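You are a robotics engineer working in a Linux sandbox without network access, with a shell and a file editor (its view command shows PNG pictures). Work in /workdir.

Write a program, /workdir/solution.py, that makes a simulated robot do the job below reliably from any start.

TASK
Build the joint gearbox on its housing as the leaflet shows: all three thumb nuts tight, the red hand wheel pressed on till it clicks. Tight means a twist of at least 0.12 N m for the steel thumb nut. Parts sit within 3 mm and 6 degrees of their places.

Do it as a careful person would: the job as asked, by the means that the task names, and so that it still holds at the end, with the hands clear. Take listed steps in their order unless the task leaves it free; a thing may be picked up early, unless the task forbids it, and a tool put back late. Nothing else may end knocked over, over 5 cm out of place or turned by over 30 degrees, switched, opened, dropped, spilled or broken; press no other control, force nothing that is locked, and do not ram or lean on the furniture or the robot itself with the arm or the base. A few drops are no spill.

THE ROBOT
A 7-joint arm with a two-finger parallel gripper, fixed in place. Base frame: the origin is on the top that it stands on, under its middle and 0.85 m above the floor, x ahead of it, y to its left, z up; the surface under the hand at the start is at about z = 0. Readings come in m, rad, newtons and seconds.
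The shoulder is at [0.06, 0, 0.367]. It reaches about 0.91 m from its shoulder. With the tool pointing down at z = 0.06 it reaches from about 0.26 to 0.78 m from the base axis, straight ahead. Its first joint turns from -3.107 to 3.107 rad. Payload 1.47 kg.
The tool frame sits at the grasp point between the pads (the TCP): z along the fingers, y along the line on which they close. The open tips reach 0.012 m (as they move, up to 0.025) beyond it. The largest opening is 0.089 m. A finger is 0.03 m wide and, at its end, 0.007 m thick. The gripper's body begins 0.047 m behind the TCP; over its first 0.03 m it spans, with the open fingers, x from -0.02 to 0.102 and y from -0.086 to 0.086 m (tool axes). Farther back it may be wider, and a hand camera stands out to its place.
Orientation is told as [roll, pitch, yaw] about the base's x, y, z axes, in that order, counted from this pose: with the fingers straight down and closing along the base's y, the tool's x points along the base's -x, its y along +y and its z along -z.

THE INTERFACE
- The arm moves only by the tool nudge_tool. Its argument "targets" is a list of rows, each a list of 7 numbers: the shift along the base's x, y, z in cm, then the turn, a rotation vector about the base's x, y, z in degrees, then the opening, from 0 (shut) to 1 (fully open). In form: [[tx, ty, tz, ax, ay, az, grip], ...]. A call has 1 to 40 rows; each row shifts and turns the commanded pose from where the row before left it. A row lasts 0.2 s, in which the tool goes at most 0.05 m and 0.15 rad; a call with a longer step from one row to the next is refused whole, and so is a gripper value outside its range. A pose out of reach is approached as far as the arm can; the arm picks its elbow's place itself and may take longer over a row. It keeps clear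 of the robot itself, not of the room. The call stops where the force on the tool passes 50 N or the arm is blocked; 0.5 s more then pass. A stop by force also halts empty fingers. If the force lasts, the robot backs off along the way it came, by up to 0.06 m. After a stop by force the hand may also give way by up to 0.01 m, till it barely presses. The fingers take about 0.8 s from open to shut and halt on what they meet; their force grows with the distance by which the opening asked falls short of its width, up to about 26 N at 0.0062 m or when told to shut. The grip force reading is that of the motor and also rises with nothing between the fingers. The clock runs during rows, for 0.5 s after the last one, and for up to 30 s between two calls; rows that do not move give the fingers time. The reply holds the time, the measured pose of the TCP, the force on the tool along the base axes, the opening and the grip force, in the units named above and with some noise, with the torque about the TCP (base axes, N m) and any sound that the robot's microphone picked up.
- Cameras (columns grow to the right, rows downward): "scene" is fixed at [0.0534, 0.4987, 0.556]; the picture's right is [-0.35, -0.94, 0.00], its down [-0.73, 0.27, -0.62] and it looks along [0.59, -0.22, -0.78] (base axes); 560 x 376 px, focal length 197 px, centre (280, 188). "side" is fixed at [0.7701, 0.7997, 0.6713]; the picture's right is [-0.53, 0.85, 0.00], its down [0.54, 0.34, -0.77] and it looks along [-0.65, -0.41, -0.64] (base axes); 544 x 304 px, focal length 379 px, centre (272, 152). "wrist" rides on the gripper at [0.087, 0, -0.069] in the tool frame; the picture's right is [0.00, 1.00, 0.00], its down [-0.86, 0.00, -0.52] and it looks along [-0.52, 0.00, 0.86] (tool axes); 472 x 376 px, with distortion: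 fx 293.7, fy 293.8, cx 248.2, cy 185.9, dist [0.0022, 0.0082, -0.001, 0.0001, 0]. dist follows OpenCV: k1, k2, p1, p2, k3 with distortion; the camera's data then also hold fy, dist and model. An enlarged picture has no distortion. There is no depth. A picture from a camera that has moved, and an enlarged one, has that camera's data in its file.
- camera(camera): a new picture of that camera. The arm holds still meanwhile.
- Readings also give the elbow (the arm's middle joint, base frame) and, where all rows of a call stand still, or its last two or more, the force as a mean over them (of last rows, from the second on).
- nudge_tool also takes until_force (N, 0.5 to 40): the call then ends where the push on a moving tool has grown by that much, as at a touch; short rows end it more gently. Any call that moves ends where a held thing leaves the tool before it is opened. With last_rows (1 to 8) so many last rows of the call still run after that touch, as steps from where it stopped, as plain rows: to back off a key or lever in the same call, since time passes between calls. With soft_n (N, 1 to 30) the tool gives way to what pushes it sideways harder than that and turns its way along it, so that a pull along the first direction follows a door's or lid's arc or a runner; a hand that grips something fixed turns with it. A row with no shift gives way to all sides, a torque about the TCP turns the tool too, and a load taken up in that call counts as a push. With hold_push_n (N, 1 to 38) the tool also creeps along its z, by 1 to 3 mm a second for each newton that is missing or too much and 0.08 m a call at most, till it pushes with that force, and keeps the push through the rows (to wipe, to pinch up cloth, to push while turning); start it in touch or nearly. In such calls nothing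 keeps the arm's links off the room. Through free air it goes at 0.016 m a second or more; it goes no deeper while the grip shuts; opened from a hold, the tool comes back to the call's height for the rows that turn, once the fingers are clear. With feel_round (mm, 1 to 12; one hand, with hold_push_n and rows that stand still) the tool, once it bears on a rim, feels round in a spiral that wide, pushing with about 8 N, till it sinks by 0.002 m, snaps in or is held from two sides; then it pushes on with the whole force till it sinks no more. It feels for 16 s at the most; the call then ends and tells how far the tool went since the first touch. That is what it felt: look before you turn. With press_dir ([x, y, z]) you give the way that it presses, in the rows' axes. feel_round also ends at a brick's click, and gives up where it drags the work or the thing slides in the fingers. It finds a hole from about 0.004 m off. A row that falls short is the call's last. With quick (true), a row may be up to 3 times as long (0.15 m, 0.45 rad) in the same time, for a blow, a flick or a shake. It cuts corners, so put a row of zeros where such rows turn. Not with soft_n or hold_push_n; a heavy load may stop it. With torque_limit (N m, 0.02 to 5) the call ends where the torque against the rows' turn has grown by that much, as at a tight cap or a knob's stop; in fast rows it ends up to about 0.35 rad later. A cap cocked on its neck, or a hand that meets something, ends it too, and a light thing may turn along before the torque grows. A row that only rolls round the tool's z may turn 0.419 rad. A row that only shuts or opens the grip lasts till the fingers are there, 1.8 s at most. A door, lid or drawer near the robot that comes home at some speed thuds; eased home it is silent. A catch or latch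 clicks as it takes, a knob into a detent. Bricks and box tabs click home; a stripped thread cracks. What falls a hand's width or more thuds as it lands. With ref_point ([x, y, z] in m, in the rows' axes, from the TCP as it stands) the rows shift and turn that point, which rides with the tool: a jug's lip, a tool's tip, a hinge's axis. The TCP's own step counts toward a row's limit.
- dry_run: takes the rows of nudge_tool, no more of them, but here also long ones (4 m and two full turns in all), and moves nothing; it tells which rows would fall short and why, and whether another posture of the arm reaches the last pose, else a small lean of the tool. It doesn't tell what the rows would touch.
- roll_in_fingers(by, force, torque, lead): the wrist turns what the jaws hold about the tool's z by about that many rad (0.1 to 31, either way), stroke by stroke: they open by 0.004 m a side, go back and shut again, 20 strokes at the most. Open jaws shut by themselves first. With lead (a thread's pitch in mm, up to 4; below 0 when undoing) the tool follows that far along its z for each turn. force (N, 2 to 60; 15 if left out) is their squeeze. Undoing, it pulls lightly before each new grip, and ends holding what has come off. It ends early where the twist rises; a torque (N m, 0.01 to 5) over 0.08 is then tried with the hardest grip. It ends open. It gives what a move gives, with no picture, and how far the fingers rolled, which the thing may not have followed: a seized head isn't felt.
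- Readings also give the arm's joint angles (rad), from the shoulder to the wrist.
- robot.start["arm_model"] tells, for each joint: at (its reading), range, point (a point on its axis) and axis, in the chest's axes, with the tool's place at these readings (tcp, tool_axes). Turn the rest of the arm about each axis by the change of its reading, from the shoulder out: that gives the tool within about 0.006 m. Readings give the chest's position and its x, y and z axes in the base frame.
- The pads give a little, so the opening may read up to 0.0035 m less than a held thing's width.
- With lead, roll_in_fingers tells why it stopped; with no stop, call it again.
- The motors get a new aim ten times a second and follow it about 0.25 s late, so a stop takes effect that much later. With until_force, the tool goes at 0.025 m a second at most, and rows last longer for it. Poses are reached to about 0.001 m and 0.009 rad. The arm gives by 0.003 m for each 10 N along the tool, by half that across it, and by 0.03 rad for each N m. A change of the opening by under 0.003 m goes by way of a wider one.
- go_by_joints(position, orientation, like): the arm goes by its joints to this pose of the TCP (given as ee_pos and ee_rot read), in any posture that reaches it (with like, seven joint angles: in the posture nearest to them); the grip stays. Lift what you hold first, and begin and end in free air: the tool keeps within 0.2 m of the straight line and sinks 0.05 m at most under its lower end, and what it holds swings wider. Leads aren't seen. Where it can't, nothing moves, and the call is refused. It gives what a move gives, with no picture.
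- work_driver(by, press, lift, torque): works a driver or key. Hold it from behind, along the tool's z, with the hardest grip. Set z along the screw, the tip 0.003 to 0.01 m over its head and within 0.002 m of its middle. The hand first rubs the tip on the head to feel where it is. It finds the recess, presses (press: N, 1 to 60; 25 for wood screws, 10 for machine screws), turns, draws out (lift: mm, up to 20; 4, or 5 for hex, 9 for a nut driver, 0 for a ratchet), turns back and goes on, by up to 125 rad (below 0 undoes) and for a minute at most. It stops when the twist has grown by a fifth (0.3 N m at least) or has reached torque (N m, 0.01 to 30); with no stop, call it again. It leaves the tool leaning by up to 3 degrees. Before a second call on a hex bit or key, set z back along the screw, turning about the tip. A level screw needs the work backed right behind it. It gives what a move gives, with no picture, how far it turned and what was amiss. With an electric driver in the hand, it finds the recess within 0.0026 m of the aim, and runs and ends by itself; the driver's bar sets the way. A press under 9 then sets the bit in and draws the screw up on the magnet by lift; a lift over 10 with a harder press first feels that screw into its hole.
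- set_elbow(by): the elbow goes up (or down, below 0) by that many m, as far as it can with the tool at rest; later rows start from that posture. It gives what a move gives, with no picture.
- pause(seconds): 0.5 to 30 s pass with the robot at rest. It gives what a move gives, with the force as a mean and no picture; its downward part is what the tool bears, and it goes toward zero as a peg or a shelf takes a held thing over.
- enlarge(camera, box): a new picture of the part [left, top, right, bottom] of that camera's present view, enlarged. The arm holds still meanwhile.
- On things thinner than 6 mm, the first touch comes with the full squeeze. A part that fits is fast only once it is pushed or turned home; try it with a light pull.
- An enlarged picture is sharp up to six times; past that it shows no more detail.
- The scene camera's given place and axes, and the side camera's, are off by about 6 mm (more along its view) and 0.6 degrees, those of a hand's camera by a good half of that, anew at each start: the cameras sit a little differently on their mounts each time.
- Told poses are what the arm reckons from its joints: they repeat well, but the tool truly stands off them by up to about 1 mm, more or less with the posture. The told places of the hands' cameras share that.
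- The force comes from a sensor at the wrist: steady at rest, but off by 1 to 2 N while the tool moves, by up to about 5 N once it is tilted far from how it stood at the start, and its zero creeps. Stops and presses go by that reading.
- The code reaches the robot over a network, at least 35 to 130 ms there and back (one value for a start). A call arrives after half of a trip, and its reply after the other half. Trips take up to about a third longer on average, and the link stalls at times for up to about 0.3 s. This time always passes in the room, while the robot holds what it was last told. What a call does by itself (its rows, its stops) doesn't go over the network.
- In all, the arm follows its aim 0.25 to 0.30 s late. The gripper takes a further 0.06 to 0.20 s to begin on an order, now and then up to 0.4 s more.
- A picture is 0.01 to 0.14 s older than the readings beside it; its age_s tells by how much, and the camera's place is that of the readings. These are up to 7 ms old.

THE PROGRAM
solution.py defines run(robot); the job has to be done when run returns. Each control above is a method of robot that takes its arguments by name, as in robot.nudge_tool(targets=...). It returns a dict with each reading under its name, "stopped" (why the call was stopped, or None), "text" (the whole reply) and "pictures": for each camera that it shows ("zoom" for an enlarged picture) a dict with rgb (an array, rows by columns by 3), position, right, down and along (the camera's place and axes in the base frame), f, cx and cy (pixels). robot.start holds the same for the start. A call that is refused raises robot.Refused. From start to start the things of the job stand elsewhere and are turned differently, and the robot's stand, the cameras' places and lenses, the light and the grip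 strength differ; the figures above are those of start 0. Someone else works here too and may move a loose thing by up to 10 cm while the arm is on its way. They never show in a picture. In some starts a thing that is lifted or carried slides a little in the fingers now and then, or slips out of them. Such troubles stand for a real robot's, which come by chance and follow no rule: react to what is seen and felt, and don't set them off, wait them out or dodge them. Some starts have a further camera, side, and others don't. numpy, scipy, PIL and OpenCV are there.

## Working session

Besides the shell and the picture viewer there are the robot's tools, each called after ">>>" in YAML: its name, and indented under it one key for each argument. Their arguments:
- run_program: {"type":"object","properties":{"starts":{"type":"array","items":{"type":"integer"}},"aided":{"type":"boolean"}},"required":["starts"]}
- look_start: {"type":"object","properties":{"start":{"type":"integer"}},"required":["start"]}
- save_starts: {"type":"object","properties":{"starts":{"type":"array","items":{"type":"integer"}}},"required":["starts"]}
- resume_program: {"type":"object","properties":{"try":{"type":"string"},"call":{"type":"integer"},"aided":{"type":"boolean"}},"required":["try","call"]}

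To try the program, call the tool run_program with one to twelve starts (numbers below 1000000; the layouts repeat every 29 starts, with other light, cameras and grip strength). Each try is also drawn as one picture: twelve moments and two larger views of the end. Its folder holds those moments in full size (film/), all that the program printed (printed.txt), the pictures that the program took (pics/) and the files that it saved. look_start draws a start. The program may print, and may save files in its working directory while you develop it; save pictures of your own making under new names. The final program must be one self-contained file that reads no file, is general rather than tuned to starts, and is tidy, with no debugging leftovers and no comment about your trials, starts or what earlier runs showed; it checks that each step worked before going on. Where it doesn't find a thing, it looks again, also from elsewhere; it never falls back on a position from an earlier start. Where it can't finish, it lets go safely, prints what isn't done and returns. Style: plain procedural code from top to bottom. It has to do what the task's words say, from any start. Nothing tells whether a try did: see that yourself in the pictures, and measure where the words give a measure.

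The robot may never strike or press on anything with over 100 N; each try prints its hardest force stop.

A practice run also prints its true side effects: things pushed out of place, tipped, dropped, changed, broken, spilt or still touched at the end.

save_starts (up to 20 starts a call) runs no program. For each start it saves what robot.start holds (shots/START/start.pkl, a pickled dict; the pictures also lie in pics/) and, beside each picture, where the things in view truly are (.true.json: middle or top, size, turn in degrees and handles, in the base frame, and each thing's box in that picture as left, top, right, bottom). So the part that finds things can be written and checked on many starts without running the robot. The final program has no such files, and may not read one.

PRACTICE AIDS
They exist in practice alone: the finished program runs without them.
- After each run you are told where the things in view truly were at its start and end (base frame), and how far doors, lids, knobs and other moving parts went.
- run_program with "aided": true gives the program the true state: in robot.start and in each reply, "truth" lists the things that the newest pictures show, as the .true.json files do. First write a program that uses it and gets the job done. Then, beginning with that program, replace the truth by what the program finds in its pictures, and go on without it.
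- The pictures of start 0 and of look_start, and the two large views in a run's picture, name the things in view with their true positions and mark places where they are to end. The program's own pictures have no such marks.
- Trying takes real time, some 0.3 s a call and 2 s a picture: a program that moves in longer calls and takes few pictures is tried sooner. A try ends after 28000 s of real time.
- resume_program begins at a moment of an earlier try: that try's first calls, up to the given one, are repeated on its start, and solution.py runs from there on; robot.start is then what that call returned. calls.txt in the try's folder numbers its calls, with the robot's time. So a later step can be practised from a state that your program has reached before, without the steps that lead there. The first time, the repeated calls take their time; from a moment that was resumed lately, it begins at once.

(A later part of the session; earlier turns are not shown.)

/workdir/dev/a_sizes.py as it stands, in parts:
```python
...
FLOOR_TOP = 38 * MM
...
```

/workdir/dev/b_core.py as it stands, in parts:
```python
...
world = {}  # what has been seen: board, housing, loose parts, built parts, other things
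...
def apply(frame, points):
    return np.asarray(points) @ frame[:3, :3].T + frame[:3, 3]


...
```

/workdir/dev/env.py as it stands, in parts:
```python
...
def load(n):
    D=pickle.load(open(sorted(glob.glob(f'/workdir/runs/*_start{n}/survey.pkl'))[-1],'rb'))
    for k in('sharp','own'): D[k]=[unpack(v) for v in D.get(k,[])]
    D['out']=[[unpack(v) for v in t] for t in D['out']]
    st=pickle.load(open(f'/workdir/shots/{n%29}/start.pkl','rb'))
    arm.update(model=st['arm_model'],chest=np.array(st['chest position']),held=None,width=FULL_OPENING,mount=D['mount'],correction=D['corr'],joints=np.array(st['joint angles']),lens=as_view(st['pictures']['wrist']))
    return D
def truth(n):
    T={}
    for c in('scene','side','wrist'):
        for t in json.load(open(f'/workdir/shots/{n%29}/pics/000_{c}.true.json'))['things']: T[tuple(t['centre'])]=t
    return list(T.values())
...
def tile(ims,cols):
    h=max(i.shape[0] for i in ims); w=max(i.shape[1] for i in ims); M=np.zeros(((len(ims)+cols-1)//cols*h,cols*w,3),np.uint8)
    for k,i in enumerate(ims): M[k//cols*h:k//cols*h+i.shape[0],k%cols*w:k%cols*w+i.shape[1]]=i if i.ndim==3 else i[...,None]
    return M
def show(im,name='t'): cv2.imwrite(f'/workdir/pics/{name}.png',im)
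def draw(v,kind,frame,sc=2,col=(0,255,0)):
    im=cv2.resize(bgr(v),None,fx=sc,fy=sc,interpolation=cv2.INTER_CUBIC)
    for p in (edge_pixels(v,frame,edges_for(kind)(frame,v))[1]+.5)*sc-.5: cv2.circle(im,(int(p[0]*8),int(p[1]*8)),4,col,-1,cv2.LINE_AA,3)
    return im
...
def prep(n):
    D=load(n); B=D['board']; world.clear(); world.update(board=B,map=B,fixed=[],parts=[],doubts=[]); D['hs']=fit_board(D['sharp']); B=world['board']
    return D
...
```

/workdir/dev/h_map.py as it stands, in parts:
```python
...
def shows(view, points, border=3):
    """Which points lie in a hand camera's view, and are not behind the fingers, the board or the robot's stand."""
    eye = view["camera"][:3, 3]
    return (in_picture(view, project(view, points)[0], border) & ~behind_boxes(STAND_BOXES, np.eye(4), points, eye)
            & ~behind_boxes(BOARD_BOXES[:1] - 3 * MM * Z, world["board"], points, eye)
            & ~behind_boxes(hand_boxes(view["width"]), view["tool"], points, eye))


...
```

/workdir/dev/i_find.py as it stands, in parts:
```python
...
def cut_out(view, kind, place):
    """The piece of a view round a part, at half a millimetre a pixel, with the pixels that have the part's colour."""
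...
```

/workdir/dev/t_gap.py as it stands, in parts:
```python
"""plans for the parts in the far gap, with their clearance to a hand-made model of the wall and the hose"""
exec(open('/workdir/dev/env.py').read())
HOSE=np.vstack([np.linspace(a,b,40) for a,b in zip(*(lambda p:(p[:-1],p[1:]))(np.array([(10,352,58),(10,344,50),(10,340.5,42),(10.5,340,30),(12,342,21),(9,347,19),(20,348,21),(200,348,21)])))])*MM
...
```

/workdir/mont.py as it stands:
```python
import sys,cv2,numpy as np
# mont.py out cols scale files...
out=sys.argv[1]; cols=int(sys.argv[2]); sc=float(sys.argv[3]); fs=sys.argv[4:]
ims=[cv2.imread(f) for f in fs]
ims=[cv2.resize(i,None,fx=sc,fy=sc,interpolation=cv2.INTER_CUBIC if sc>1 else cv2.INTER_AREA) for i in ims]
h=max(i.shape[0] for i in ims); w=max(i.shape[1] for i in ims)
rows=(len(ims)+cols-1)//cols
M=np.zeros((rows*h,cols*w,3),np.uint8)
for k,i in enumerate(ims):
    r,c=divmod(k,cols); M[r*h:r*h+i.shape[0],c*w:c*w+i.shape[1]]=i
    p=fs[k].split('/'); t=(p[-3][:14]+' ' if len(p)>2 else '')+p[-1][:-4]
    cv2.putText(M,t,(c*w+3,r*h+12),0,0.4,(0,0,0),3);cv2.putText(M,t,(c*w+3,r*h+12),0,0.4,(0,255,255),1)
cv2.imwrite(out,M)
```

```bash
cd /workdir && cat dev/env.py; ls runs/015_start109/pics | head -30; ls runs/015_start91/pics | head -20; cat runs/015_start91/printed.txt | head -20; cat dev/e_room.py | head -10; grep -n "def calibrate_camera" -A45 dev/*.py | grep -v "^dev/x_\|^dev/t_" | cut -d- -f2- | head -120
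```

```text
import sys,os,pickle,json,time,glob
sys.path[:0]=['/workdir','/workdir/dev']
import solution as S
from solution import *
np.set_printoptions(suppress=True,linewidth=200,precision=3)
def unpack(v):
    v=dict(v); v['rgb']=cv2.imdecode(v['rgb'],1)
    if 'plain' in v: v['plain']=unpack(v['plain'])
    return v
def load(n):
    D=pickle.load(open(sorted(glob.glob(f'/workdir/runs/*_start{n}/survey.pkl'))[-1],'rb'))
    for k in('sharp','own'): D[k]=[unpack(v) for v in D.get(k,[])]
    D['out']=[[unpack(v) for v in t] for t in D['out']]
    st=pickle.load(open(f'/workdir/shots/{n%29}/start.pkl','rb'))
    arm.update(model=st['arm_model'],chest=np.array(st['chest position']),held=None,width=FULL_OPENING,mount=D['mount'],correction=D['corr'],joints=np.array(st['joint angles']),lens=as_view(st['pictures']['wrist']))
    return D
def truth(n):
    T={}
    for c in('scene','side','wrist'):
        for t in json.load(open(f'/workdir/shots/{n%29}/pics/000_{c}.true.json'))['things']: T[tuple(t['centre'])]=t
    return list(T.values())
def bgr(v): return np.ascontiguousarray(v['rgb'][...,::-1])
def tile(ims,cols):
    h=max(i.shape[0] for i in ims); w=max(i.shape[1] for i in ims); M=np.zeros(((len(ims)+cols-1)//cols*h,cols*w,3),np.uint8)
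    for k,i in enumerate(ims): M[k//cols*h:k//cols*h+i.shape[0],k%cols*w:k%cols*w+i.shape[1]]=i if i.ndim==3 else i[...,None]
    return M
def show(im,name='t'): cv2.imwrite(f'/workdir/pics/{name}.png',im)
def draw(v,kind,frame,sc=2,col=(0,255,0)):
    im=cv2.resize(bgr(v),None,fx=sc,fy=sc,interpolation=cv2.INTER_CUBIC)
    for p in (edge_pixels(v,frame,edges_for(kind)(frame,v))[1]+.5)*sc-.5: cv2.circle(im,(int(p[0]*8),int(p[1]*8)),4,col,-1,cv2.LINE_AA,3)
    return im
KEY={'shaft':'shaft','bearing':'bearing','roller':'roller','disc':'disc','ring':'cover ring','flange':'flange','nut':'nut','wheel':'wheel'}
def match(p,T):
    c=[(np.linalg.norm(middle_of(p)-t['centre'])*1e3,t['tilt'],t['yaw']) for t in T if KEY[p['kind']] in t['name']]
    return min(c) if c and min(c)[0]<15 else None
def prep(n):
    D=load(n); B=D['board']; world.clear(); world.update(board=B,map=B,fixed=[],parts=[],doubts=[]); D['hs']=fit_board(D['sharp']); B=world['board']
    return D
def cloud(n,D):
    f=f'/workdir/dev/cache/cloud{n}.npy'
    if not os.path.exists(f):
        t=time.time(); P=[v['plain'] for v in D['sharp']]; np.save(f,rough_cloud([P[k:k+3] for k in ((1,3,5) if len(P)==8 else (0,2,4))]+D['out'])); print('cloud',time.time()-t)
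    world['rough']=np.load(f); world['felt']=np.zeros((0,3))
def stream(f):
    out=[]
    with open(f,'rb') as h:
        while True:
            try: out.append(pickle.load(h))
            except EOFError: return out
def snaps(run): return [(n,unpack(v),fr) for n,v,fr in stream(f'/workdir/runs/{run}/snaps.pkl')]
def state(run,call=0,mapped=False):
    st=stream(f'/workdir/runs/{run}/states.pkl'); n,tag,w,a=([s for s in st if s[0]<=call] or st[:1])[-1]
    world.clear(); world.update(w); arm.update(a); [p.update({**UNTOUCHED,**p}) for p in world["parts"]]; arm['lens']=as_view(pickle.load(open('/workdir/shots/0/start.pkl','rb'))['pictures']['wrist'])
    if mapped: world.update(np.load(f'/workdir/runs/{run}/cloud.npz')); world.setdefault('felt',np.zeros((0,3))); build_map()
    return n,tag
000_scene.json
000_scene.png
000_side.json
000_side.png
000_wrist.json
000_wrist.png
001_scene.json
001_scene.png
002_side.json
002_side.png
008_zoom.json
008_zoom.png
009_zoom.json
009_zoom.png
012_zoom.json
012_zoom.png
013_zoom.json
013_zoom.png
015_zoom.json
015_zoom.png
016_zoom.json
016_zoom.png
021_zoom.json
021_zoom.png
022_zoom.json
022_zoom.png
024_zoom.json
024_zoom.png
025_zoom.json
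025_zoom.png
000_scene.json
000_scene.png
000_side.json
000_side.png
000_wrist.json
000_wrist.png
001_scene.json
001_scene.png
002_side.json
002_side.png
008_zoom.json
008_zoom.png
009_zoom.json
009_zoom.png
012_zoom.json
012_zoom.png
013_zoom.json
013_zoom.png
015_zoom.json
015_zoom.png
Not done: shaft, bearing, disc, roller, roller, roller, roller, roller, roller, roller, roller, roller, ring, nut, nut, nut, flange, wheel


# ---------------------------------------------------------------- room for the arm

def fingertip(width):
    """How far the fingertips reach beyond the TCP at an opening."""
    return np.sqrt(0.055 ** 2 - (0.035465 - (FULL_OPENING - width) / 2) ** 2) - 0.030039


def hand_boxes(width):
dev/g_look.py:85:def calibrate_camera():
86-    """Finds how the hand camera truly sits on its mount, from where it sees the fingers. Tells how well they fit."""
87-    arm["correction"], views = np.eye(4), []
88-    for opening in np.array([0.25, 0.6, 1]) * FULL_OPENING:
89-        set_fingers(opening, rest=4)
90-        for side in (-1, 1):
91-            view = close_up(apply(arm["tool"], [0, side * (opening / 2 + 2 * MM), fingertip(opening) - 11 * MM]), 0.05)
92-            views.append({**view, "camera": arm["mount"]})
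93-
94-    def edges_of(_, view):
95-        return finger_edges(view["width"])
96-
97-    tries = [fit(edges_of, pose(shift * MM), views, np.array([2.5, 1.5, 1]) * MM, [5 * MM] * 3 + [0.1 * DEG] * 3)
98-             for shift in grid([-3, 0, 3], [-3, 0, 3], [-5, 0, 5]).reshape(-1, 3) @ arm["mount"][:3, :3].T]
99-    fingers, score = fit(edges_of, max(tries, key=lambda entry: entry[1])[0], views,
100-                         np.array([1, 0.6, 0.4, 0.3, 0.3]) * MM, [5 * MM] * 3 + [1 * DEG] * 3)
101-    arm["correction"] = inverse(arm["mount"]) @ inverse(fingers) @ arm["mount"]
102-    return score
```

```bash
cd /workdir && cat dev/d_fit.py dev/a_sizes.py dev/a_head.py; grep -n "def fit_board" -A25 dev/i_find.py
```

```text
# ---------------------------------------------------------------- fitting outlines to pictures

def line(start, end, count):
    """Points along a straight edge, each with the edge's direction."""
    points = np.linspace(start, end, count)
    return np.hstack([points, np.tile(unit(points[-1] - points[0]), (count, 1))])


def behind_rounds(rounds, points, eye):
    """Which points are hidden from the eye by upright cylinders (x, y, radius, bottom, top)."""
    x, y, radius, bottom, top = (np.asarray(rounds) + [0, 0, -0.1 * MM, 0.1 * MM, -0.1 * MM]).T[:, :, None]
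    ray = eye - points + 1e-9
    dx, dy = points[:, 0] - x, points[:, 1] - y
    flat = ray[:, 0] ** 2 + ray[:, 1] ** 2
    middle = -(dx * ray[:, 0] + dy * ray[:, 1]) / flat
    half = np.sqrt(np.maximum(middle ** 2 - (dx ** 2 + dy ** 2 - radius ** 2) / flat, 0))
    ends = np.sort([(bottom - points[:, 2]) / ray[:, 2], (top - points[:, 2]) / ray[:, 2]], axis=0)
    return (np.minimum(middle + half, ends[1]) > np.maximum(np.maximum(middle - half, ends[0]), 0)).any(0)


def behind_boxes(boxes, frame, points, eye):
    """Which points are hidden from the eye by boxes (lowest corner, highest corner) given in a frame."""
    points, eye = apply(inverse(frame), points), apply(inverse(frame), eye)
    ends = (np.asarray(boxes)[:, :, None] - points) / (eye - points + 1e-9)
    return (np.minimum(ends.max(1).min(-1), 0.8) > np.maximum(ends.min(1).max(-1), 0.002)).any(0)


def rim(x, y, radius, height, count):
    """Points round a rim, each with the rim's direction. The disc's rim is lobed."""
    angles = around(count)
    if radius == DISC_RADIUS:
        radius = (radius + np.cos(8 * np.outer(angles, [1, 2, 3])) @ DISC_LOBES)[:, None]
    points = radius * radial(angles) + [x, y, height]
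    return np.hstack([points, unit(np.roll(points, -1, 0) - np.roll(points, 1, 0))])


def outline(shape, eye):
    """The edges of a shape that show from the eye, all in the shape's frame."""
    edges = []
    for x, y, radius, bottom, top in shape["rounds"]:
        count = int(np.clip(radius * 5000, 16, 128))
        for height, facing in ((bottom, eye[2] < bottom), (top, eye[2] > top)):
            edge = rim(x, y, radius, height, count)
            edges.append(edge[facing | ((np.cross(edge[:, 3:], Z) * (eye - edge[:, :3])).sum(1) > 0)])
        away = np.hypot(eye[0] - x, eye[1] - y)
        if away > 1.2 * radius and radius != DISC_RADIUS:
            sides = np.arctan2(eye[1] - y, eye[0] - x) + np.arccos(radius / away) * np.array([1, -1])
            count = 2 + int((top - bottom) * 800 * away / np.linalg.norm(eye))
            for side in radius * radial(sides) + [x, y, 0]:
                edges.append(line(side + Z * (bottom + MM), side + Z * (top - MM), count))
    for x, y, radius, height in shape["mouths"]:
        edges.append(rim(x, y, radius, height, int(np.clip(radius * 5000, 20, 96))))
    edges = np.vstack(edges)
    return edges[~behind_rounds(shape["rounds"], edges[:, :3], eye)]


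def edge_pixels(view, frame, edges):
    """Where a frame's edges fall in a view: their points, pixels, normals in the picture and depths."""
    points = apply(frame, edges[:, :3])
    pixels, depth = project(view, points)
    along = unit(project(view, apply(frame, edges[:, :3] + 1e-5 * edges[:, 3:]))[0] - pixels)
    keep = in_picture(view, pixels, 3)
    return points[keep], pixels[keep], (along[:, ::-1] * [1, -1])[keep], depth[keep]


def nearest_edges(view, pixels, normals, reach):
    """How many pixels along each normal the likeliest edge lies, and how sure that edge is (0 to 1)."""
    if "tones" not in view:
        view["tones"] = np.sqrt(cv2.GaussianBlur(view["rgb"].astype(np.float32), (0, 0), 0.7) + 4)
    steps = np.arange(-np.ceil(reach) - 1, np.ceil(reach) + 1.1, 0.5)
    places = pixels[:, None] + steps[:, None] * normals[:, None]
    sideways = normals[:, None, ::-1] * [1, -1]
    profile = sum(sample(view["tones"], places + k * sideways) for k in (-1.5, 0, 1.5)) / 3
    slope = np.linalg.norm(np.gradient(profile, 0.5, axis=1), axis=2)
    before, here, after = slope[:, :-2], slope[:, 1:-1], slope[:, 2:]
    merit = np.sqrt(here) * np.exp(-0.7 * (steps[1:-1] / reach) ** 2) * ((here >= before) & (here > after))
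    best = np.arange(len(pixels)), merit.argmax(1)
    fine = (before - after)[best] / np.minimum((before + after - 2 * here)[best], -1e-6) / 4
    sure = np.clip((here[best] - 0.12) / 0.4, 0, 1) * (merit[best] > 0)
    return steps[1:-1][best[1]] + np.clip(fine, -0.5, 0.5), sure


def fit(edges_of, frame, views, reaches, slack, slack_axes=np.eye(3), pivot=(0, 0, 0)):
    """Moves a frame till its edges lie on those in the views. Returns it and the share of its edges that are met.

    The search narrows through the reaches. Slack is how far the frame may be expected to shift along, and to turn
    about, each of the slack axes."""
    first = frame
    weights = np.kron(np.eye(2), slack_axes.T) / np.array(slack)[:, None]
    met = []
    for reach in reaches:
        middle = apply(frame, pivot)
        rates, misses, trust, limits, met = [], [], [], [], []
        for view in views:
            points, pixels, normals, depth = edge_pixels(view, frame, edges_of(frame, view))
            if len(points) < 5:
                continue
            pixel = depth.mean() / view["f"]
            offset, sure = nearest_edges(view, pixels, normals, max(reach / pixel, 2))
            lean = ((pixels - view["centre"]) * normals).sum(1) / view["f"]
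            across = np.column_stack([normals, -lean]) @ view["camera"][:3, :3].T
            rates.append(np.hstack([across, np.cross(points - middle, across)]))
            misses.append(offset * depth / view["f"])
            trust.append(sure)
            limits.append(np.full(len(points), max(reach / 3, 0.7 * pixel)))
            met.append(np.sqrt(sure) * np.exp(-(misses[-1] / max(0.6 * MM, 1.5 * pixel)) ** 2))
        if not rates:
            return frame, 0.0
        rates, misses, trust, limits = (np.concatenate(v) for v in (rates, misses, trust, limits))
        strayed = np.r_[middle - apply(first, pivot), rotvec_of(frame[:3, :3] @ first[:3, :3].T)]
        step = np.zeros(6)
        for widen in (3, 1.5, 1, 1):
            weight = trust / (1 + ((misses - rates @ step) / (widen * limits)) ** 2) ** 2 / (0.4 * MM) ** 2
            step = np.linalg.solve(rates.T * weight @ rates + weights.T @ weights,
                                   rates.T @ (weight * misses) - weights.T @ weights @ strayed)
        frame = pose(middle + step[:3], turn(step[3:])) @ shifted(frame, -middle)
    met = np.concatenate(met)
    return frame, float(met.sum() / max(len(met), 25))



# A shape is made of rounds (x, y, radius, bottom, top); mouths (x, y, radius, height) are the rims on their faces.
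# Grips (distance from the axis, width, bottom, top) are the places where the fingers may close on it.
# Where the hole in a shape matters, its solid is given by small rounds.
CIRCLE = np.array([(np.cos(k * 10 * DEG), np.sin(k * 10 * DEG)) for k in range(36)])
PINS = [(x, y) for x, y in 52 * CIRCLE[::4]]
STUDS = PINS[::3]
LEGS = [(29.5, 0), (0, 29.5), (-29.5, 0), (0, -29.5)]
SHAPES_MM = {
    "housing": {"rounds": [(0, 0, 65.5, -10, 0), (0, 0, 2.9, 0, 29)] + [(x, y, 2.8, 26, 40) for x, y in STUDS]
                + [(x, y, 3.5, 0, 26) for x, y in PINS],
                "mouths": [(0, 0, 2.2, 30)] + [(x, y, 2, 41) if (x, y) in STUDS else (x, y, 2.5, 27) for x, y in PINS]},
    "pegs": {"rounds": [(x, y, 3, 0, 23) for x in (-90, -45, 0) for y in (185, 230, 275)] + [(70, 125, 3, 0, 27)]},
    "shaft": {"rounds": [(3, 0, 10, 0, 12), (0, 0, 6, 12, 51.5)], "mouths": [(0, 0, 3.2, 0), (0, 0, 5, 53)],
              "grips": [(0, 12, 31, 51), (0, 12, 16, 36)]},
    "bearing": {"rounds": [(0, 0, 16, 0, 12)], "mouths": [(0, 0, r, z) for r in (14.4, 11.95, 10.2) for z in (0, 12)],
                "grips": [(0, 32, 0, 12)]},
    "disc": {"rounds": [(0, 0, 44.65, 0, 10), (0, 0, 20.5, 10, 20)],
             "mouths": [(0, 0, 16.2, 20)] + [(x, y, 7, 10) for x, y in LEGS], "grips": [(0, 41, 10, 20)]},
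    "roller": {"rounds": [(0, 0, 7, 0, 20)], "mouths": [(0, 0, 3.8, 0), (0, 0, 3.8, 20)], "grips": [(0, 14, 0, 20)]},
    "ring": {"rounds": [(0, 0, 64, 0, 8)], "mouths": [(0, 0, 39.75, 8)] + [(x, y, 4, 8) for x, y in PINS],
             "grips": [(50.3, 27.4, 0, 8), (-50.3, 27.4, 0, 8)],
             "solid": [(x, y, 12.3, 0, 8) for x, y in 51.9 * CIRCLE]},
    "nut": {"rounds": [(0, 0, 7, 0, 4), (0, 0, 10.8, 4, 14)], "mouths": [(0, 0, 3.3, 0), (0, 0, 3.3, 14)],
            "grips": [(0, 21.6, 4, 14)]},
    "flange": {"rounds": [(0, 0, 36, 18, 26), (0, 0, 14, 26, 38)] + [(x, y, 3.5, 0, 18) for x, y in LEGS],
               "mouths": [(0, 0, 6.3, 38)], "grips": [(0, 28, 26, 38), (0, 72, 18, 26)]},
    "wheel": {"rounds": [(0, 0, 16.5, 0, 18)], "mouths": [(0, 0, 6.2, 0)], "grips": [(0, 33, 0, 18)]},
}
SHAPES = {kind: {key: np.array(sizes) * MM for key, sizes in shape.items()} for kind, shape in SHAPES_MM.items()}
COUNTS = {"disc": 1, "flange": 1, "ring": 1, "wheel": 1, "shaft": 1, "roller": 9, "nut": 3, "bearing": 1}
REPEATS = {"shaft": 360 * DEG, "disc": 90 * DEG, "ring": 40 * DEG, "flange": 90 * DEG}  # the others are round
TWO_FACED = ("bearing", "roller")
GREY = ("bearing", "ring")
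FLAT = ("disc", "flange", "ring")
LEVEL = [0.01, 0.01, 0.01, 1e-5, 1e-5, 0.5]  # the slack of a fit that keeps a part's axis as it is
CAM = 3 * MM  # how far the shaft's cam is off its axis
DISC_RADIUS = SHAPES["disc"]["rounds"][0, 2]
DISC_LOBES = np.array([-2.96, -0.26, 0]) * MM
BOARD_HALF = np.array([0.125, 0.31])
BOARD_TOP = 18 * MM
WOOD_TINT = np.array([0.17, 0.30])  # logarithms of red over green and of green over blue
PLATE_HALF = 75 * MM
FLOOR_RADIUS = 64 * MM
FLOOR_TOP = 38 * MM
# The board, the housing's plate with the strips round it, and the two sticks under the ring, in the board's frame.
BOARD_BOXES = np.array([[(-125, -310, -100), (125, 310, 18)], [(-84, -84, 0), (84, 84, 29)],
                        [(11, -302, 0), (20, -169, 26)], [(91, -302, 0), (100, -169, 26)]]) * MM

# The robot's own stand, in the base frame.
STAND_BOXES = np.array([[(-0.137, -0.131, 0.068), (0.139, 0.216, 0.102)]])
STAND_ROUNDS = np.array([(0, 0, 0.107, 0, 0.1), (0.06, 0, 0.066, 0.1, 0.3), (0.06, 0, 0.085, 0.27, 0.43),
                         (-0.1, 0.168, 0.05, 0.1, 1.0)])

# The map of the other things round the board.
MAP_CELL = 4 * MM
MAP_CORNER = np.array([-0.48, -0.66, 0])
MAP_CELLS = (240, 330, 120)
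UNSEEN_HEIGHT = 0.31
EYE_HEIGHT = 0.46

PAD_HALF = 14.3 * MM
PAD_SETBACK = 0.9 * MM
ROW_TIME = 0.2
PLAY = 7 * MM        # the fingers open this much wider than the part
HOVER = 35 * MM      # the way on which the hand goes straight down and up
STEEPEST = 73 * DEG  # the most that the hand leans
LYING = (90 * DEG, 90 * DEG)
SETTLING_TILTS = {"roller": 20, "nut": 22, "wheel": 25, "bearing": 25}  # degrees from which a part drops onto its face
TIGHT = 0.135        # the twist (N m) that a nut has to stand

# The leaflet's steps, with the heights of a part's underside over the housing's floor: where it meets what it goes
# onto, how far it slides by itself, and where it sits in the end.
HEIGHTS = {"shaft": (30, 0, 0), "bearing": (53, 0, 0), "disc": (53, 0, 0), "roller": (41, 0, 0), "ring": (53, 20, 20),
           "nut": (41, 34, 28), "flange": (35, 2, 2), "wheel": (53, 42, 41)}
# How far a part keeps outwards of its seat at some heights over it: the bearing clear of the shaft, a roller of the disc.
SWERVES = {"bearing": ((15, 21), (0, -2)), "roller": ((2, 7, 13, 17), (0, 0.6, 0.6, 0))}
"""Builds the joint gearbox on its housing, in the order of the leaflet.

Lengths are in metres, angles in radians. A pose is a 4 x 4 matrix; a part's own frame has its origin in the middle
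of its underside and z along its axis.
"""
from functools import lru_cache, reduce
import pickle, time  # DEV

import cv2
import numpy as np
from scipy import ndimage
from scipy.spatial import cKDTree
from scipy.spatial.transform import Rotation

MM = 0.001
DEG = np.pi / 180
X, Y, Z = np.eye(3)
TOOL_DOWN = np.diag([-1.0, 1.0, -1.0])
FULL_OPENING = 88.9 * MM
264:def fit_board(views):
265-    """Sets the exact poses of the board and of the housing, whose x points to the stud on the plate's axis."""
266-    corners = np.column_stack([np.array([(1, 1), (-1, 1), (-1, -1), (1, -1)]) * BOARD_HALF, [BOARD_TOP] * 4])
267-    sides = np.vstack([line(a, b, 60) for a, b in zip(corners, np.roll(corners, 1, 0))])
268-    board = fit(lambda frame, view: sides[shows(view, apply(frame, sides[:, :3]))], world["board"],
269-                [view["plain"] for view in views], np.array([25, 18, 12, 8, 5, 3, 2]) * MM,
270-                [0.03, 0.03, 1e-6, 1e-6, 1e-6, 0.1])[0]
271-    wood = apply(board, grid(np.linspace(-0.11, 0.11, 20), np.linspace(-0.3, 0.3, 50), [BOARD_TOP]).reshape(-1, 3))
272-    wood = np.vstack([log_colours(sample(view["rgb"], project(view, wood[None])[0]))[0, shows(view, wood)]
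273-                      for view in views])
274-    world["wood"] = np.median(wood - wood.mean(1, keepdims=True), 0)
275-    middle = apply(board, Z * FLOOR_TOP)
276-    views = [cut_out(view, "housing", middle) for view in views if shows(view, middle[None], 40)[0]]
277-    fits = [fit(edges_for("housing"), board @ pose(Z * FLOOR_TOP) @ spun(quarter), views,
278-                np.array([4, 2, 1, 1]) * MM, [5 * MM, 5 * MM, 1e-6, 1e-6, 1e-6, 1e-3]) for quarter in around(4)]
279-    best = int(np.argmax([score for _, score in fits]))
280-    world["board"], world["housing"] = board @ spun(around(4)[best]), fits[best][0]
281-    world["fixed"] = [{"kind": "housing", "pose": world["housing"]}, {"kind": "pegs", "pose": world["board"]}]
282-    return fits[best][1]
```

```bash
cd /workdir && python3 mont.py pics/t.png 4 0.9 runs/015_start109/pics/00{1_scene,2_side,0_wrist}.png runs/015_start109/pics/0{08,09,12,13}_zoom.png runs/015_start109/pics/0{15}_zoom.png runs/015_start91/pics/00{1_scene,2_side,0_wrist}.png runs/015_start91/pics/008_zoom.png 2>&1 | tail -2; ls runs/015_start91/pics | grep png | head -30 | tr '\n' ' '; ls runs/015_start109/pics | grep png | head -50 | tr '\n' ' '
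```

```text
cv2.error: OpenCV(4.12.0) /io/opencv/modules/imgproc/src/resize.cpp:4208: error: (-215:Assertion failed) !ssize.empty() in function 'resize'

000_scene.png 000_side.png 000_wrist.png 001_scene.png 002_side.png 008_zoom.png 009_zoom.png 012_zoom.png 013_zoom.png 015_zoom.png 016_zoom.png 019_zoom.png 023_zoom.png 028_zoom.png 031_wrist.png 032_zoom.png 033_zoom.png 034_zoom.png 035_zoom.png 036_zoom.png 037_zoom.png 038_zoom.png 042_wrist.png 043_zoom.png 044_zoom.png 045_zoom.png 046_zoom.png 047_zoom.png 048_zoom.png 049_zoom.png 000_scene.png 000_side.png 000_wrist.png 001_scene.png 002_side.png 008_zoom.png 009_zoom.png 012_zoom.png 013_zoom.png 015_zoom.png 016_zoom.png 021_zoom.png 022_zoom.png 024_zoom.png 025_zoom.png 027_zoom.png 028_zoom.png 033_zoom.png 034_zoom.png 037_zoom.png 038_zoom.png 040_zoom.png 041_zoom.png 045_zoom.png 048_zoom.png 053_zoom.png 057_wrist.png 058_zoom.png 059_zoom.png 060_zoom.png 061_zoom.png 062_zoom.png 063_zoom.png 064_zoom.png 067_wrist.png 068_zoom.png 069_zoom.png 070_zoom.png 071_zoom.png 072_zoom.png 073_zoom.png 074_zoom.png 075_zoom.png 079_wrist.png 080_zoom.png 081_zoom.png 082_zoom.png 083_zoom.png 084_zoom.png 085_zoom.png 
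```

```bash
cd /workdir && A=runs/015_start109/pics; B=runs/015_start91/pics; python3 mont.py pics/t.png 4 0.7 $A/001_scene.png $A/000_wrist.png $A/008_zoom.png $A/015_zoom.png $A/045_zoom.png $A/048_zoom.png $A/057_wrist.png $A/079_wrist.png $B/001_scene.png $B/019_zoom.png $B/023_zoom.png $B/042_wrist.png
```

```text
(no output)
```

View /workdir/pics/t.png

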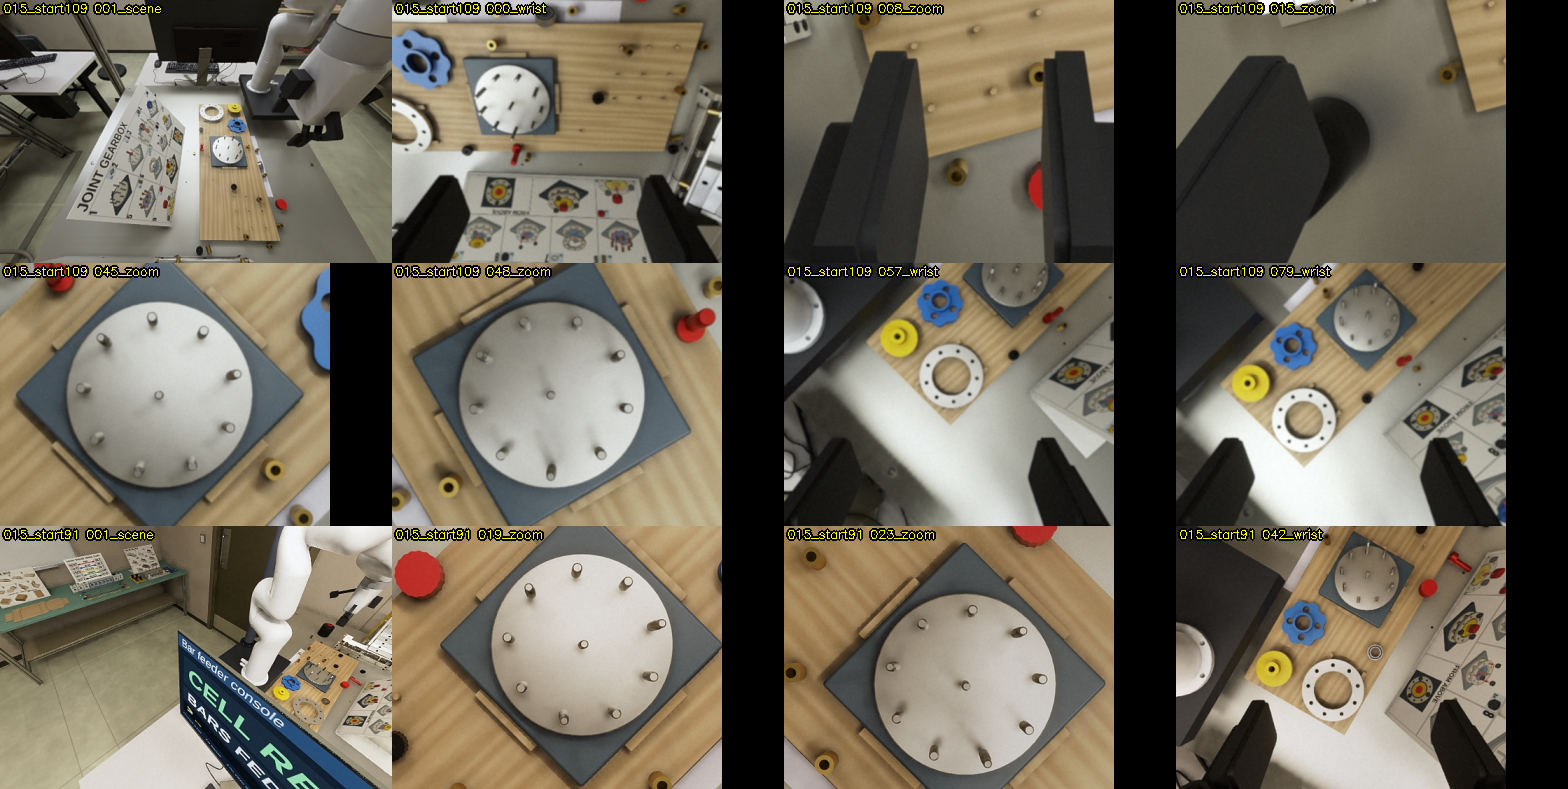

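```bash
cd /workdir && cat > /tmp/a.py <<'E'
exec(open('/workdir/dev/env.py').read())
ims=[]
for n in (109,91):
    D=load(n); B=D['board']; print(n,'rough',B[:3,3],np.degrees(np.arctan2(B[1,0],B[0,0])),len(D['sharp']))
    D=prep(n); B=world['board']; print('fit',D['hs'],B[:3,3],np.degrees(np.arctan2(B[1,0],B[0,0])),world['housing'][:3,3])
    print([(t['name'],t['centre'],t['yaw']) for t in truth(n) if 'hous' in t['name'] or 'board' in t['name']])
    middle=apply(B,Z*FLOOR_TOP)
    vs=[cut_out(v,'housing',middle) for v in D['sharp'] if shows(v,middle[None],40)[0]]
    for v in vs[:3]:
        im=draw(v,'housing',world['housing'],1); ims.append(cv2.resize(im,(520,520)))
show(tile(ims,3))
E
python3 /tmp/a.py; sed -n 1,84p dev/g_look.py
```

```text
109 rough [0.265 0.36  0.   ] 3.0000000000000004 8
fit 0.3981343958840111 [0.262 0.359 0.   ] -0.26546962336902147 [0.263 0.359 0.038]
[]
91 rough [0.27 0.33 0.  ] -3.0000000000000053 8
fit 0.11698446122000362 [ 0.264  0.342 -0.   ] 0.014303611762770037 [0.264 0.342 0.038]
[]


# ---------------------------------------------------------------- taking pictures

def hand_view(picture):
    view = as_view(picture, arm["correction"])
    view.update(tool=arm["tool"], width=arm["width"])
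    return view


def lens_pixels(points):
    """Where points fall in the hand camera's present picture, and their depths."""
    return project({**arm["lens"], "camera": arm["tool"] @ arm["mount"] @ arm["correction"]}, points)


def enlarged(corner, times):
    """The enlarged view of the part of the hand camera's picture that begins at a corner."""
    size = np.array(arm["lens"]["rgb"].shape[1::-1])
    corner = np.clip(corner, 0, size - size / times)
    box = np.r_[corner, np.minimum(corner + size / times, size)]
    return hand_view(arm["robot"].enlarge(camera="wrist", box=box.tolist())["pictures"]["zoom"])


def close_up(point, span):
    """A view of so many metres round a point."""
    size = np.array(arm["lens"]["rgb"].shape[1::-1])
    pixel, depth = lens_pixels(point)
    times = np.clip(size[1] * depth / (span * arm["lens"]["f"]), 1.02, 6)
    return enlarged(pixel - size / times / 2, times)


def sharp_view(points, times=3):
    """The hand camera's whole view, filled with enlarged pictures where it shows any of the points."""
    view = hand_view(arm["robot"].camera(camera="wrist")["pictures"]["wrist"])
    size = np.array(view["rgb"].shape[1::-1])
    pixels = lens_pixels(points)[0]
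    pixels = pixels[in_picture(view, pixels)]
    sharp = {**view, "rgb": cv2.resize(view["rgb"], None, fx=times, fy=times, interpolation=cv2.INTER_CUBIC),
             "f": view["f"] * times, "centre": (view["centre"] + 0.5) * times - 0.5, "plain": view}
    tile = size / times - 1
    cells, counts = np.unique((pixels - pixels.min(0)) // tile, axis=0, return_counts=True)
    for cell in cells[counts > 0.12 * counts.max()]:
        part = enlarged(pixels.min(0) + cell * tile, times)
        scale = sharp["f"] / part["f"]
        warp = np.column_stack([np.eye(2) * scale, sharp["centre"] - part["centre"] * scale])
        below = cv2.warpAffine(sharp["rgb"], warp, part["rgb"].shape[1::-1], None, cv2.WARP_INVERSE_MAP,
                               cv2.BORDER_REPLICATE)
        exposure = cv2.blur(below + 1.0, (61, 61)) / cv2.blur(part["rgb"] + 1.0, (61, 61))
        cv2.warpAffine(np.minimum(part["rgb"] * exposure, 255).astype(np.uint8), warp, (size * times).tolist(),
                       sharp["rgb"], cv2.INTER_CUBIC, cv2.BORDER_TRANSPARENT)
    return sharp


def viewpoints(eyes, directions, wrist=None):
    """Takes the hand camera to one eye after the other, looking along the directions, and yields at each."""
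    eyes = np.asarray(eyes)
    outward = (eyes - arm["shoulder"]) * [1, 1, 0]
    eyes = eyes - outward + unit(outward) * np.clip(np.linalg.norm(outward, axis=1, keepdims=True), 0.3, 0.68)
    tools = np.array([pose(eye, turn_onto(-Z, direction) @ turn(Z * roll) @ TOOL_DOWN) @ inverse(arm["mount"])
                      for roll in around(24) for eye, direction in zip(eyes, np.broadcast_to(directions, eyes.shape))])
    joints, good = postures(tools)
    good &= (room(joints) > 0.008) & (joints[:, 3] < 2.85)
    cost = 100 * ~good + 4 * tools[:, 2, 2] + 0.1 * np.abs(joints - arm["joints"]).sum(1)
    if wrist is not None:
        cost += 10 * np.abs(joints[:, 6] - wrist)
    roll = cost.reshape(24, -1).sum(1).argmin()
    for k in roll * len(eyes) + np.arange(len(eyes)):
        if good[k] and travel(tools[k], joints[k]):
            stand_still()
            yield


def finger_edges(width):
    """The edges of the fingers that the hand camera sees against the background, in the tool frame."""
    tip, edges = fingertip(width) / MM - 0.15 * (width - 0.02) / 0.07, []
    for side in (-1, 1):
        pad, back = side * width / 2 / MM, side * (width / 2 / MM + 6.89)
        edges += [line([9, pad, tip - 0.89], [-9, pad, tip - 0.89], 14),
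                  line([-14.3, pad, tip - 8], [-14.3, pad, tip - 34], 14),
                  line([16.07, back, tip - 6], [16.07, back, tip - 15], 12),
                  line([14.5, pad + side * 2.8, tip - 0.31], [14.5, pad + side * 5.2, tip - 0.31], 8)]
    return np.vstack(edges) * [MM, MM, MM, 1, 1, 1]
```

View /workdir/pics/t.png

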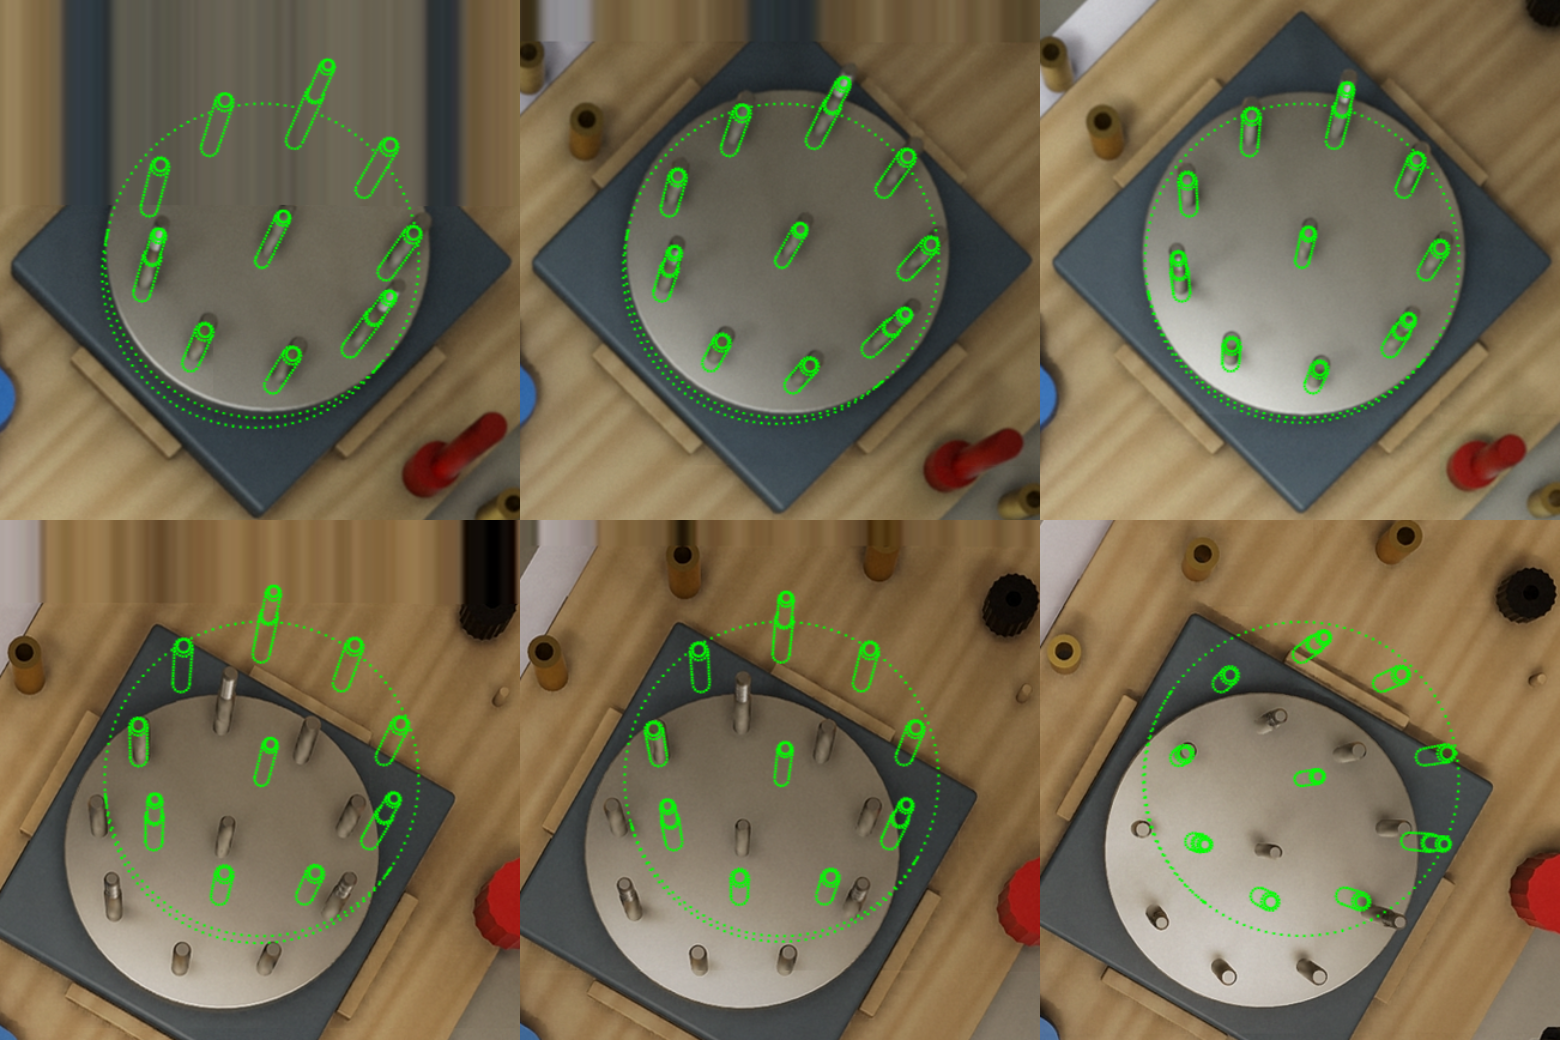

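```bash
cd /workdir && cat dev/t_calib.py; sed -n 1,60p runs/015_start109/calls.txt | cut -c1-170; cat runs/015_start109/pics/008_zoom.json; cat dev/z_dev.py; grep -h calib runs/01[2-5]*/log.txt | awk '{print $3,$4,$5,$6,$7,$8,$9,$10,$11}' | tr -d '[]' | sort | head -70
```

```text
import pickle,sys
from scipy.optimize import least_squares
from scipy.sparse import lil_matrix
np.set_printoptions(suppress=True,linewidth=200,precision=2)
BOARD_HALF=np.array([.32,.128]); PLATE_HALF=0.07; FLOOR_RADIUS=0.064; DISC_RADIUS=-1
CAMERA = pose([0.0866, 0, -0.0696], np.column_stack([Y, [-0.8556, 0, -0.5176], [-0.5176, 0, 0.8556]]))
def tip(w): return np.sqrt(0.055**2-(0.035465-(FULL_OPENING-w)/2)**2)-0.030039
def fedges(w,p):
    padx,padz,bodyx,thick,topz,g,toe,toe2,dz=p*MM
    E=[];t=tip(w)+dz*(w-0.02)/0.07
    for s in(-1,1):
        y=s*(w/2+g); yo=s*(w/2+thick)
        E+=[line([9*MM,y+s*toe2,t-padz],[-9*MM,y,t-padz],14),line([-padx,y,t-8*MM],[-padx,y+s*toe,t-34*MM],14),line([bodyx,yo,t-6*MM],[bodyx,yo,t-15*MM],12),line([14.5*MM,y+s*2.8*MM,t-topz],[14.5*MM,y+s*5.2*MM,t-topz],8)]
    return np.vstack(E)
def draw(v,frame,E,sc=1):
    im=cv2.resize(v['rgb'][...,::-1],None,fx=sc,fy=sc,interpolation=cv2.INTER_CUBIC)
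    for p in (edge_pixels(v,frame,E)[1]+.5)*sc-.5: cv2.circle(im,(int(p[0]*8),int(p[1]*8)),6,(0,255,0),-1,cv2.LINE_AA,3)
    return im
def hshape(p):
    R,fz,pr,ph,sh,ch,r,cr,fr,half,pz=p*MM
    rounds=[(0,0,fr,fz-0.003,fz)]; mouths=[]
    for k,(x,y,_) in enumerate(R*radial(around(9))):
        if k%3: rounds.append((x,y,r,fz,fz+ph-MM)); mouths.append((x,y,r-MM,fz+ph))
        else: rounds+=[(x,y,r,fz,fz+0.024),(x,y,2.8*MM,fz+0.024,fz+sh-MM)]; mouths.append((x,y,2*MM,fz+sh))
    rounds.append((0,0,cr,fz,fz+ch-MM)); mouths.append((0,0,cr-MM*.7,fz+ch))
    return dict(rounds=rounds,mouths=mouths)
def hedges(p,f,v):
    return outline(hshape(p),apply(inverse(f),v['camera'][:3,3]))
def shapefit(build,x0,reaches,prior=None):
    """build(x)-> list of (view, frame, edges)"""
    x=np.array(x0,float)
    for reach in reaches:
        obs=[]
        for v,f,E in build(x):
            P,px,n,d=edge_pixels(v,f,E); o,s=nearest_edges(v,px,n,max(2,reach*v['f']/d.mean()))
            obs.append((px,n,o*d/v['f']/MM,s,d/v['f']/MM))
        J=[]
        for k in range(len(x)):
            y=x.copy(); y[k]+=1e-3; col=[]
            for (v,f,E),(px,n,o,s,sc) in zip(build(y),obs):
                q=edge_pixels(v,f,E)[1]
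                if len(q)!=len(px): q=q[cKDTree(q).query(px)[1]]
                c=((q-px)*n).sum(1)*sc/1e-3; col.append(c*(np.abs(c)<10))
            J.append(np.concatenate(col))
        J=np.array(J).T; r=np.concatenate([o[2] for o in obs]); s=np.concatenate([o[3] for o in obs]); st=np.zeros(len(x))
        W=np.diag(np.full(len(x),1e-2) if prior is None else prior)
        for i in range(5):
            w=s/(1+((r-J@st)/max(reach/MM/2,0.25))**2)**2; st=np.linalg.solve(J.T*w@J+W,J.T@(w*r)-W@(x-x0))
        x+=st
    print('median miss',np.median(np.abs(r[s>.5])).round(3))
    return x
def P6(x): return pose(x[:3]*MM,turn(x[3:6]*DEG))
1 0.1 s camera
2 1.1 s camera
3 3.2 s nudge_tool
4 8.3 s go_by_joints
5 9.1 s nudge_tool
6 11.5 s nudge_tool
7 11.6 s enlarge
8 11.7 s enlarge
9 13.7 s nudge_tool
10 13.8 s enlarge
11 13.8 s enlarge
12 15.8 s nudge_tool
13 15.9 s enlarge
14 16.0 s enlarge
15 17.7 s go_by_joints
16 18.5 s nudge_tool
17 20.9 s nudge_tool
18 21.0 s enlarge
19 21.0 s enlarge
20 23.1 s nudge_tool
21 23.1 s enlarge
22 23.2 s enlarge
23 25.4 s nudge_tool
24 25.4 s enlarge
25 25.5 s enlarge
26 27.6 s go_by_joints
27 28.4 s nudge_tool
28 30.9 s nudge_tool
29 30.9 s enlarge
30 31.0 s enlarge
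31 33.0 s nudge_tool
32 33.1 s enlarge
33 33.1 s enlarge
34 35.4 s nudge_tool
35 35.4 s enlarge
36 35.5 s enlarge
37 37.5 s go_by_joints
38 38.3 s nudge_tool
39 38.4 s enlarge
40 42.0 s go_by_joints
41 42.8 s nudge_tool
42 42.9 s enlarge
43 44.1 s go_by_joints
44 47.0 s go_by_joints
45 47.9 s nudge_tool
46 47.9 s enlarge
47 50.0 s go_by_joints
48 50.8 s nudge_tool
49 50.9 s camera
50 50.9 s enlarge
51 51.0 s enlarge
52 51.1 s enlarge
53 51.2 s enlarge
54 51.2 s enlarge
55 51.3 s enlarge
56 51.4 s enlarge
57 52.4 s go_by_joints
58 53.2 s nudge_tool
59 53.3 s camera
60 53.4 s enlarge
{"position": [0.2554, 0.5592, 0.46], "right": [-0.2582, -0.9661, 0.0039], "down": [-0.9661, 0.2582, 0.0028], "along": [-0.0037, -0.0031, -1.0], "f": 872.6, "cx": 334.3, "cy": -41.3, "age_s": 0.047}

import os, sys  # DEV
T0 = time.time()  # DEV
def log(*a):  # DEV
    np.set_printoptions(suppress=True, precision=2, linewidth=250)  # DEV
    with open('log.txt', 'a') as f: print('%d|%d' % (getattr(arm['robot'], 'n', 0), time.time() - T0), *a, file=f)  # DEV
def extra(r):  # DEV
    known = ('clock', 'ee_pos', 'ee_rot', 'ft_force', 'torque:', 'grip_width', 'grip_force', 'joint angles', 'elbow', 'chest', 'mean force')  # DEV
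    return ' / '.join(l for l in r['text'].splitlines() if l.strip() and not l.startswith(known))[:420]  # DEV
def pack(v):  # DEV
    v = {k: x for k, x in v.items() if k != 'tones'}  # DEV
    v['rgb'] = cv2.imencode('.png', v['rgb'])[1]  # DEV
    if 'plain' in v: v['plain'] = pack(v['plain'])  # DEV
    return v  # DEV
def snap(tag, v, items):  # DEV
    im = cv2.resize(np.ascontiguousarray(v['rgb'][..., ::-1]), None, fx=1.5, fy=1.5, interpolation=cv2.INTER_CUBIC)  # DEV
    for (e, f), col in zip(items, [(0, 255, 0), (255, 0, 255), (255, 255, 0)] * 9):  # DEV
        for p in (edge_pixels(v, f, e(f, v))[1] + .5) * 1.5 - .5: cv2.circle(im, (int(p[0] * 8), int(p[1] * 8)), 6, col, -1, cv2.LINE_AA, 3)  # DEV
    name = 's%04d_%s' % (getattr(arm['robot'], 'n', 0), tag)  # DEV
    cv2.imwrite(name + '.jpg', im)  # DEV
    with open('snaps.pkl', 'ab') as f: pickle.dump((name, pack(v), [f for _, f in items]), f)  # DEV
def keep_state(tag):  # DEV
    with open('states.pkl', 'ab') as f: pickle.dump((getattr(arm['robot'], 'n', 0), tag, {k: v for k, v in world.items() if k not in ('free', 'rough', 'fine', 'tried')}, {k: v for k, v in arm.items() if k not in ('robot', 'lens')}), f)  # DEV
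class Counting:  # DEV
    def __init__(s, r): s.r, s.n, s.start, s.Refused = r, 0, r.start, r.Refused  # DEV
    def __getattr__(s, k):  # DEV
        s.n += 1  # DEV
        return getattr(s.r, k)  # DEV
_work_on = work_on  # DEV
def work_on(kind):  # DEV
    import traceback  # DEV
    try: _work_on(kind)  # DEV
    except Exception:  # DEV
        log('EXCEPTION', traceback.format_exc()[-1500:])  # DEV
        if os.environ.get('STRICT'): raise  # DEV
        if holding(): set_down(arm['held'], upright_tilts(arm['held']['kind']))  # DEV
0.33  3.37 -1.81 2.41  0.22 0.17 -0.33
0.34  3.35 -2.82 1.14 -0.14 -0.05 0.09 
0.36  3.04 -1.7 2.62  0.26 0.32 -0.3
0.38  3.43 -2.14 2.92  0.05 0.23 -0.11
0.39  2.58 -0.33 2.18 0.04 0.29 0.05 
0.39  3.42 -0.55 1.76 -0.07 -0.17 -0.19 
0.95  2.94 -0.9 -0.45 -0.12 0.39 -0.22 
0.96  0.74 1.65 -4.04 -0.26 -0.19 0.32 
0.96  2.66 0.57 -0.59 -0.44 -0.35 -0.04 
0.97  1.32 -0.56 5.83 -0.22 -0.07 -0.05 
0.97  2.37 3.99 -4.28 -0.5 0.05 -0.04 
0.97 -0.33 -3.21 -0.92 -0.22 -0.1 -0.05  
0.97 -1.46 -2.47 2.94 -0.19 -0.47 -0.53  
0.98  0.37 -4.3 4.62 -0.01 -0.14 0.12 
0.98  0.7 -1.12 -3.54 -0.01 0.36 -0.05 
0.98  1.41 0.81 -9.25 -0.13 0.05 -0.06 
0.98  1.68 -2.47 -5.35  0.04 -0.55 -0.13
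0.98  2.95 -1.23 7.57 -0.11 -0.64 -0.56 
0.98  4.47 0.64 -0.75 -0.41 -0.21 0.21 
0.98 -0.04 2.66 -4.21  0.13 0.16 -0.24 
0.98 -0.41 0.73 6.63 -0.02 -0. 0.38  
0.98 -0.9 0.09 -0.49 -0.36 0.12 -0.25  
0.98 -1.1 -1.04 1.55 -0.01 -0.04 0.18  
0.98 -1.39 1.27 4.79 -0.09 -0.64 -0.06  
0.98 -1.93 -3.08 0.89 -0.17 -0.22 0.22  
0.98 -2.82 -1.46 5.47  0.04 -0.06 -0.18 
0.99  1.01 -1.49 2.52 -0.29 -0.12 -0.04 
0.99  1.13 -0.43 -0.01 -0.09 -0.19 0.26 
0.99  1.24 -1.74 3.01 -0.28 0.34 -0.22 
0.99  2.21 -0.87 4.68  0.06 -0.06 0.02
0.99  2.47 -0.09 -8.68 -0.21 -0.41 -0.24 
0.99  2.74 -0.63 -2.44 -0.3 0.15 0.21 
0.99  3.02 -2.59 7.46  0.48 0.17 -0.21
0.99 -0.22 -0.61 -2.91  0.05 -0.62 -0.08 
0.99 -0.44 3.46 -4.2  -0.34 -0.13 -0.09 
0.99 -0.55 0.82 -8.6  -0.52 -0.32 0.16 
0.99 -0.65 0.31 0.5  -0.25 -0.15 0.09 
0.99 -1.1 -1.23 1.62 -0.12 -0.09 0.23  
0.99 -2.36 -3.07 1.02 -0.17 -0.03 0.2  
0.99 -2.53 2.85 -7.47 -0.15 0.12 -0.29  
0.99 2.07 0.52 6.13 -0.28 -0.29 -0.06  
0.99 2.46 0.26 2.85 -0.45 -0.3 0.04  
```

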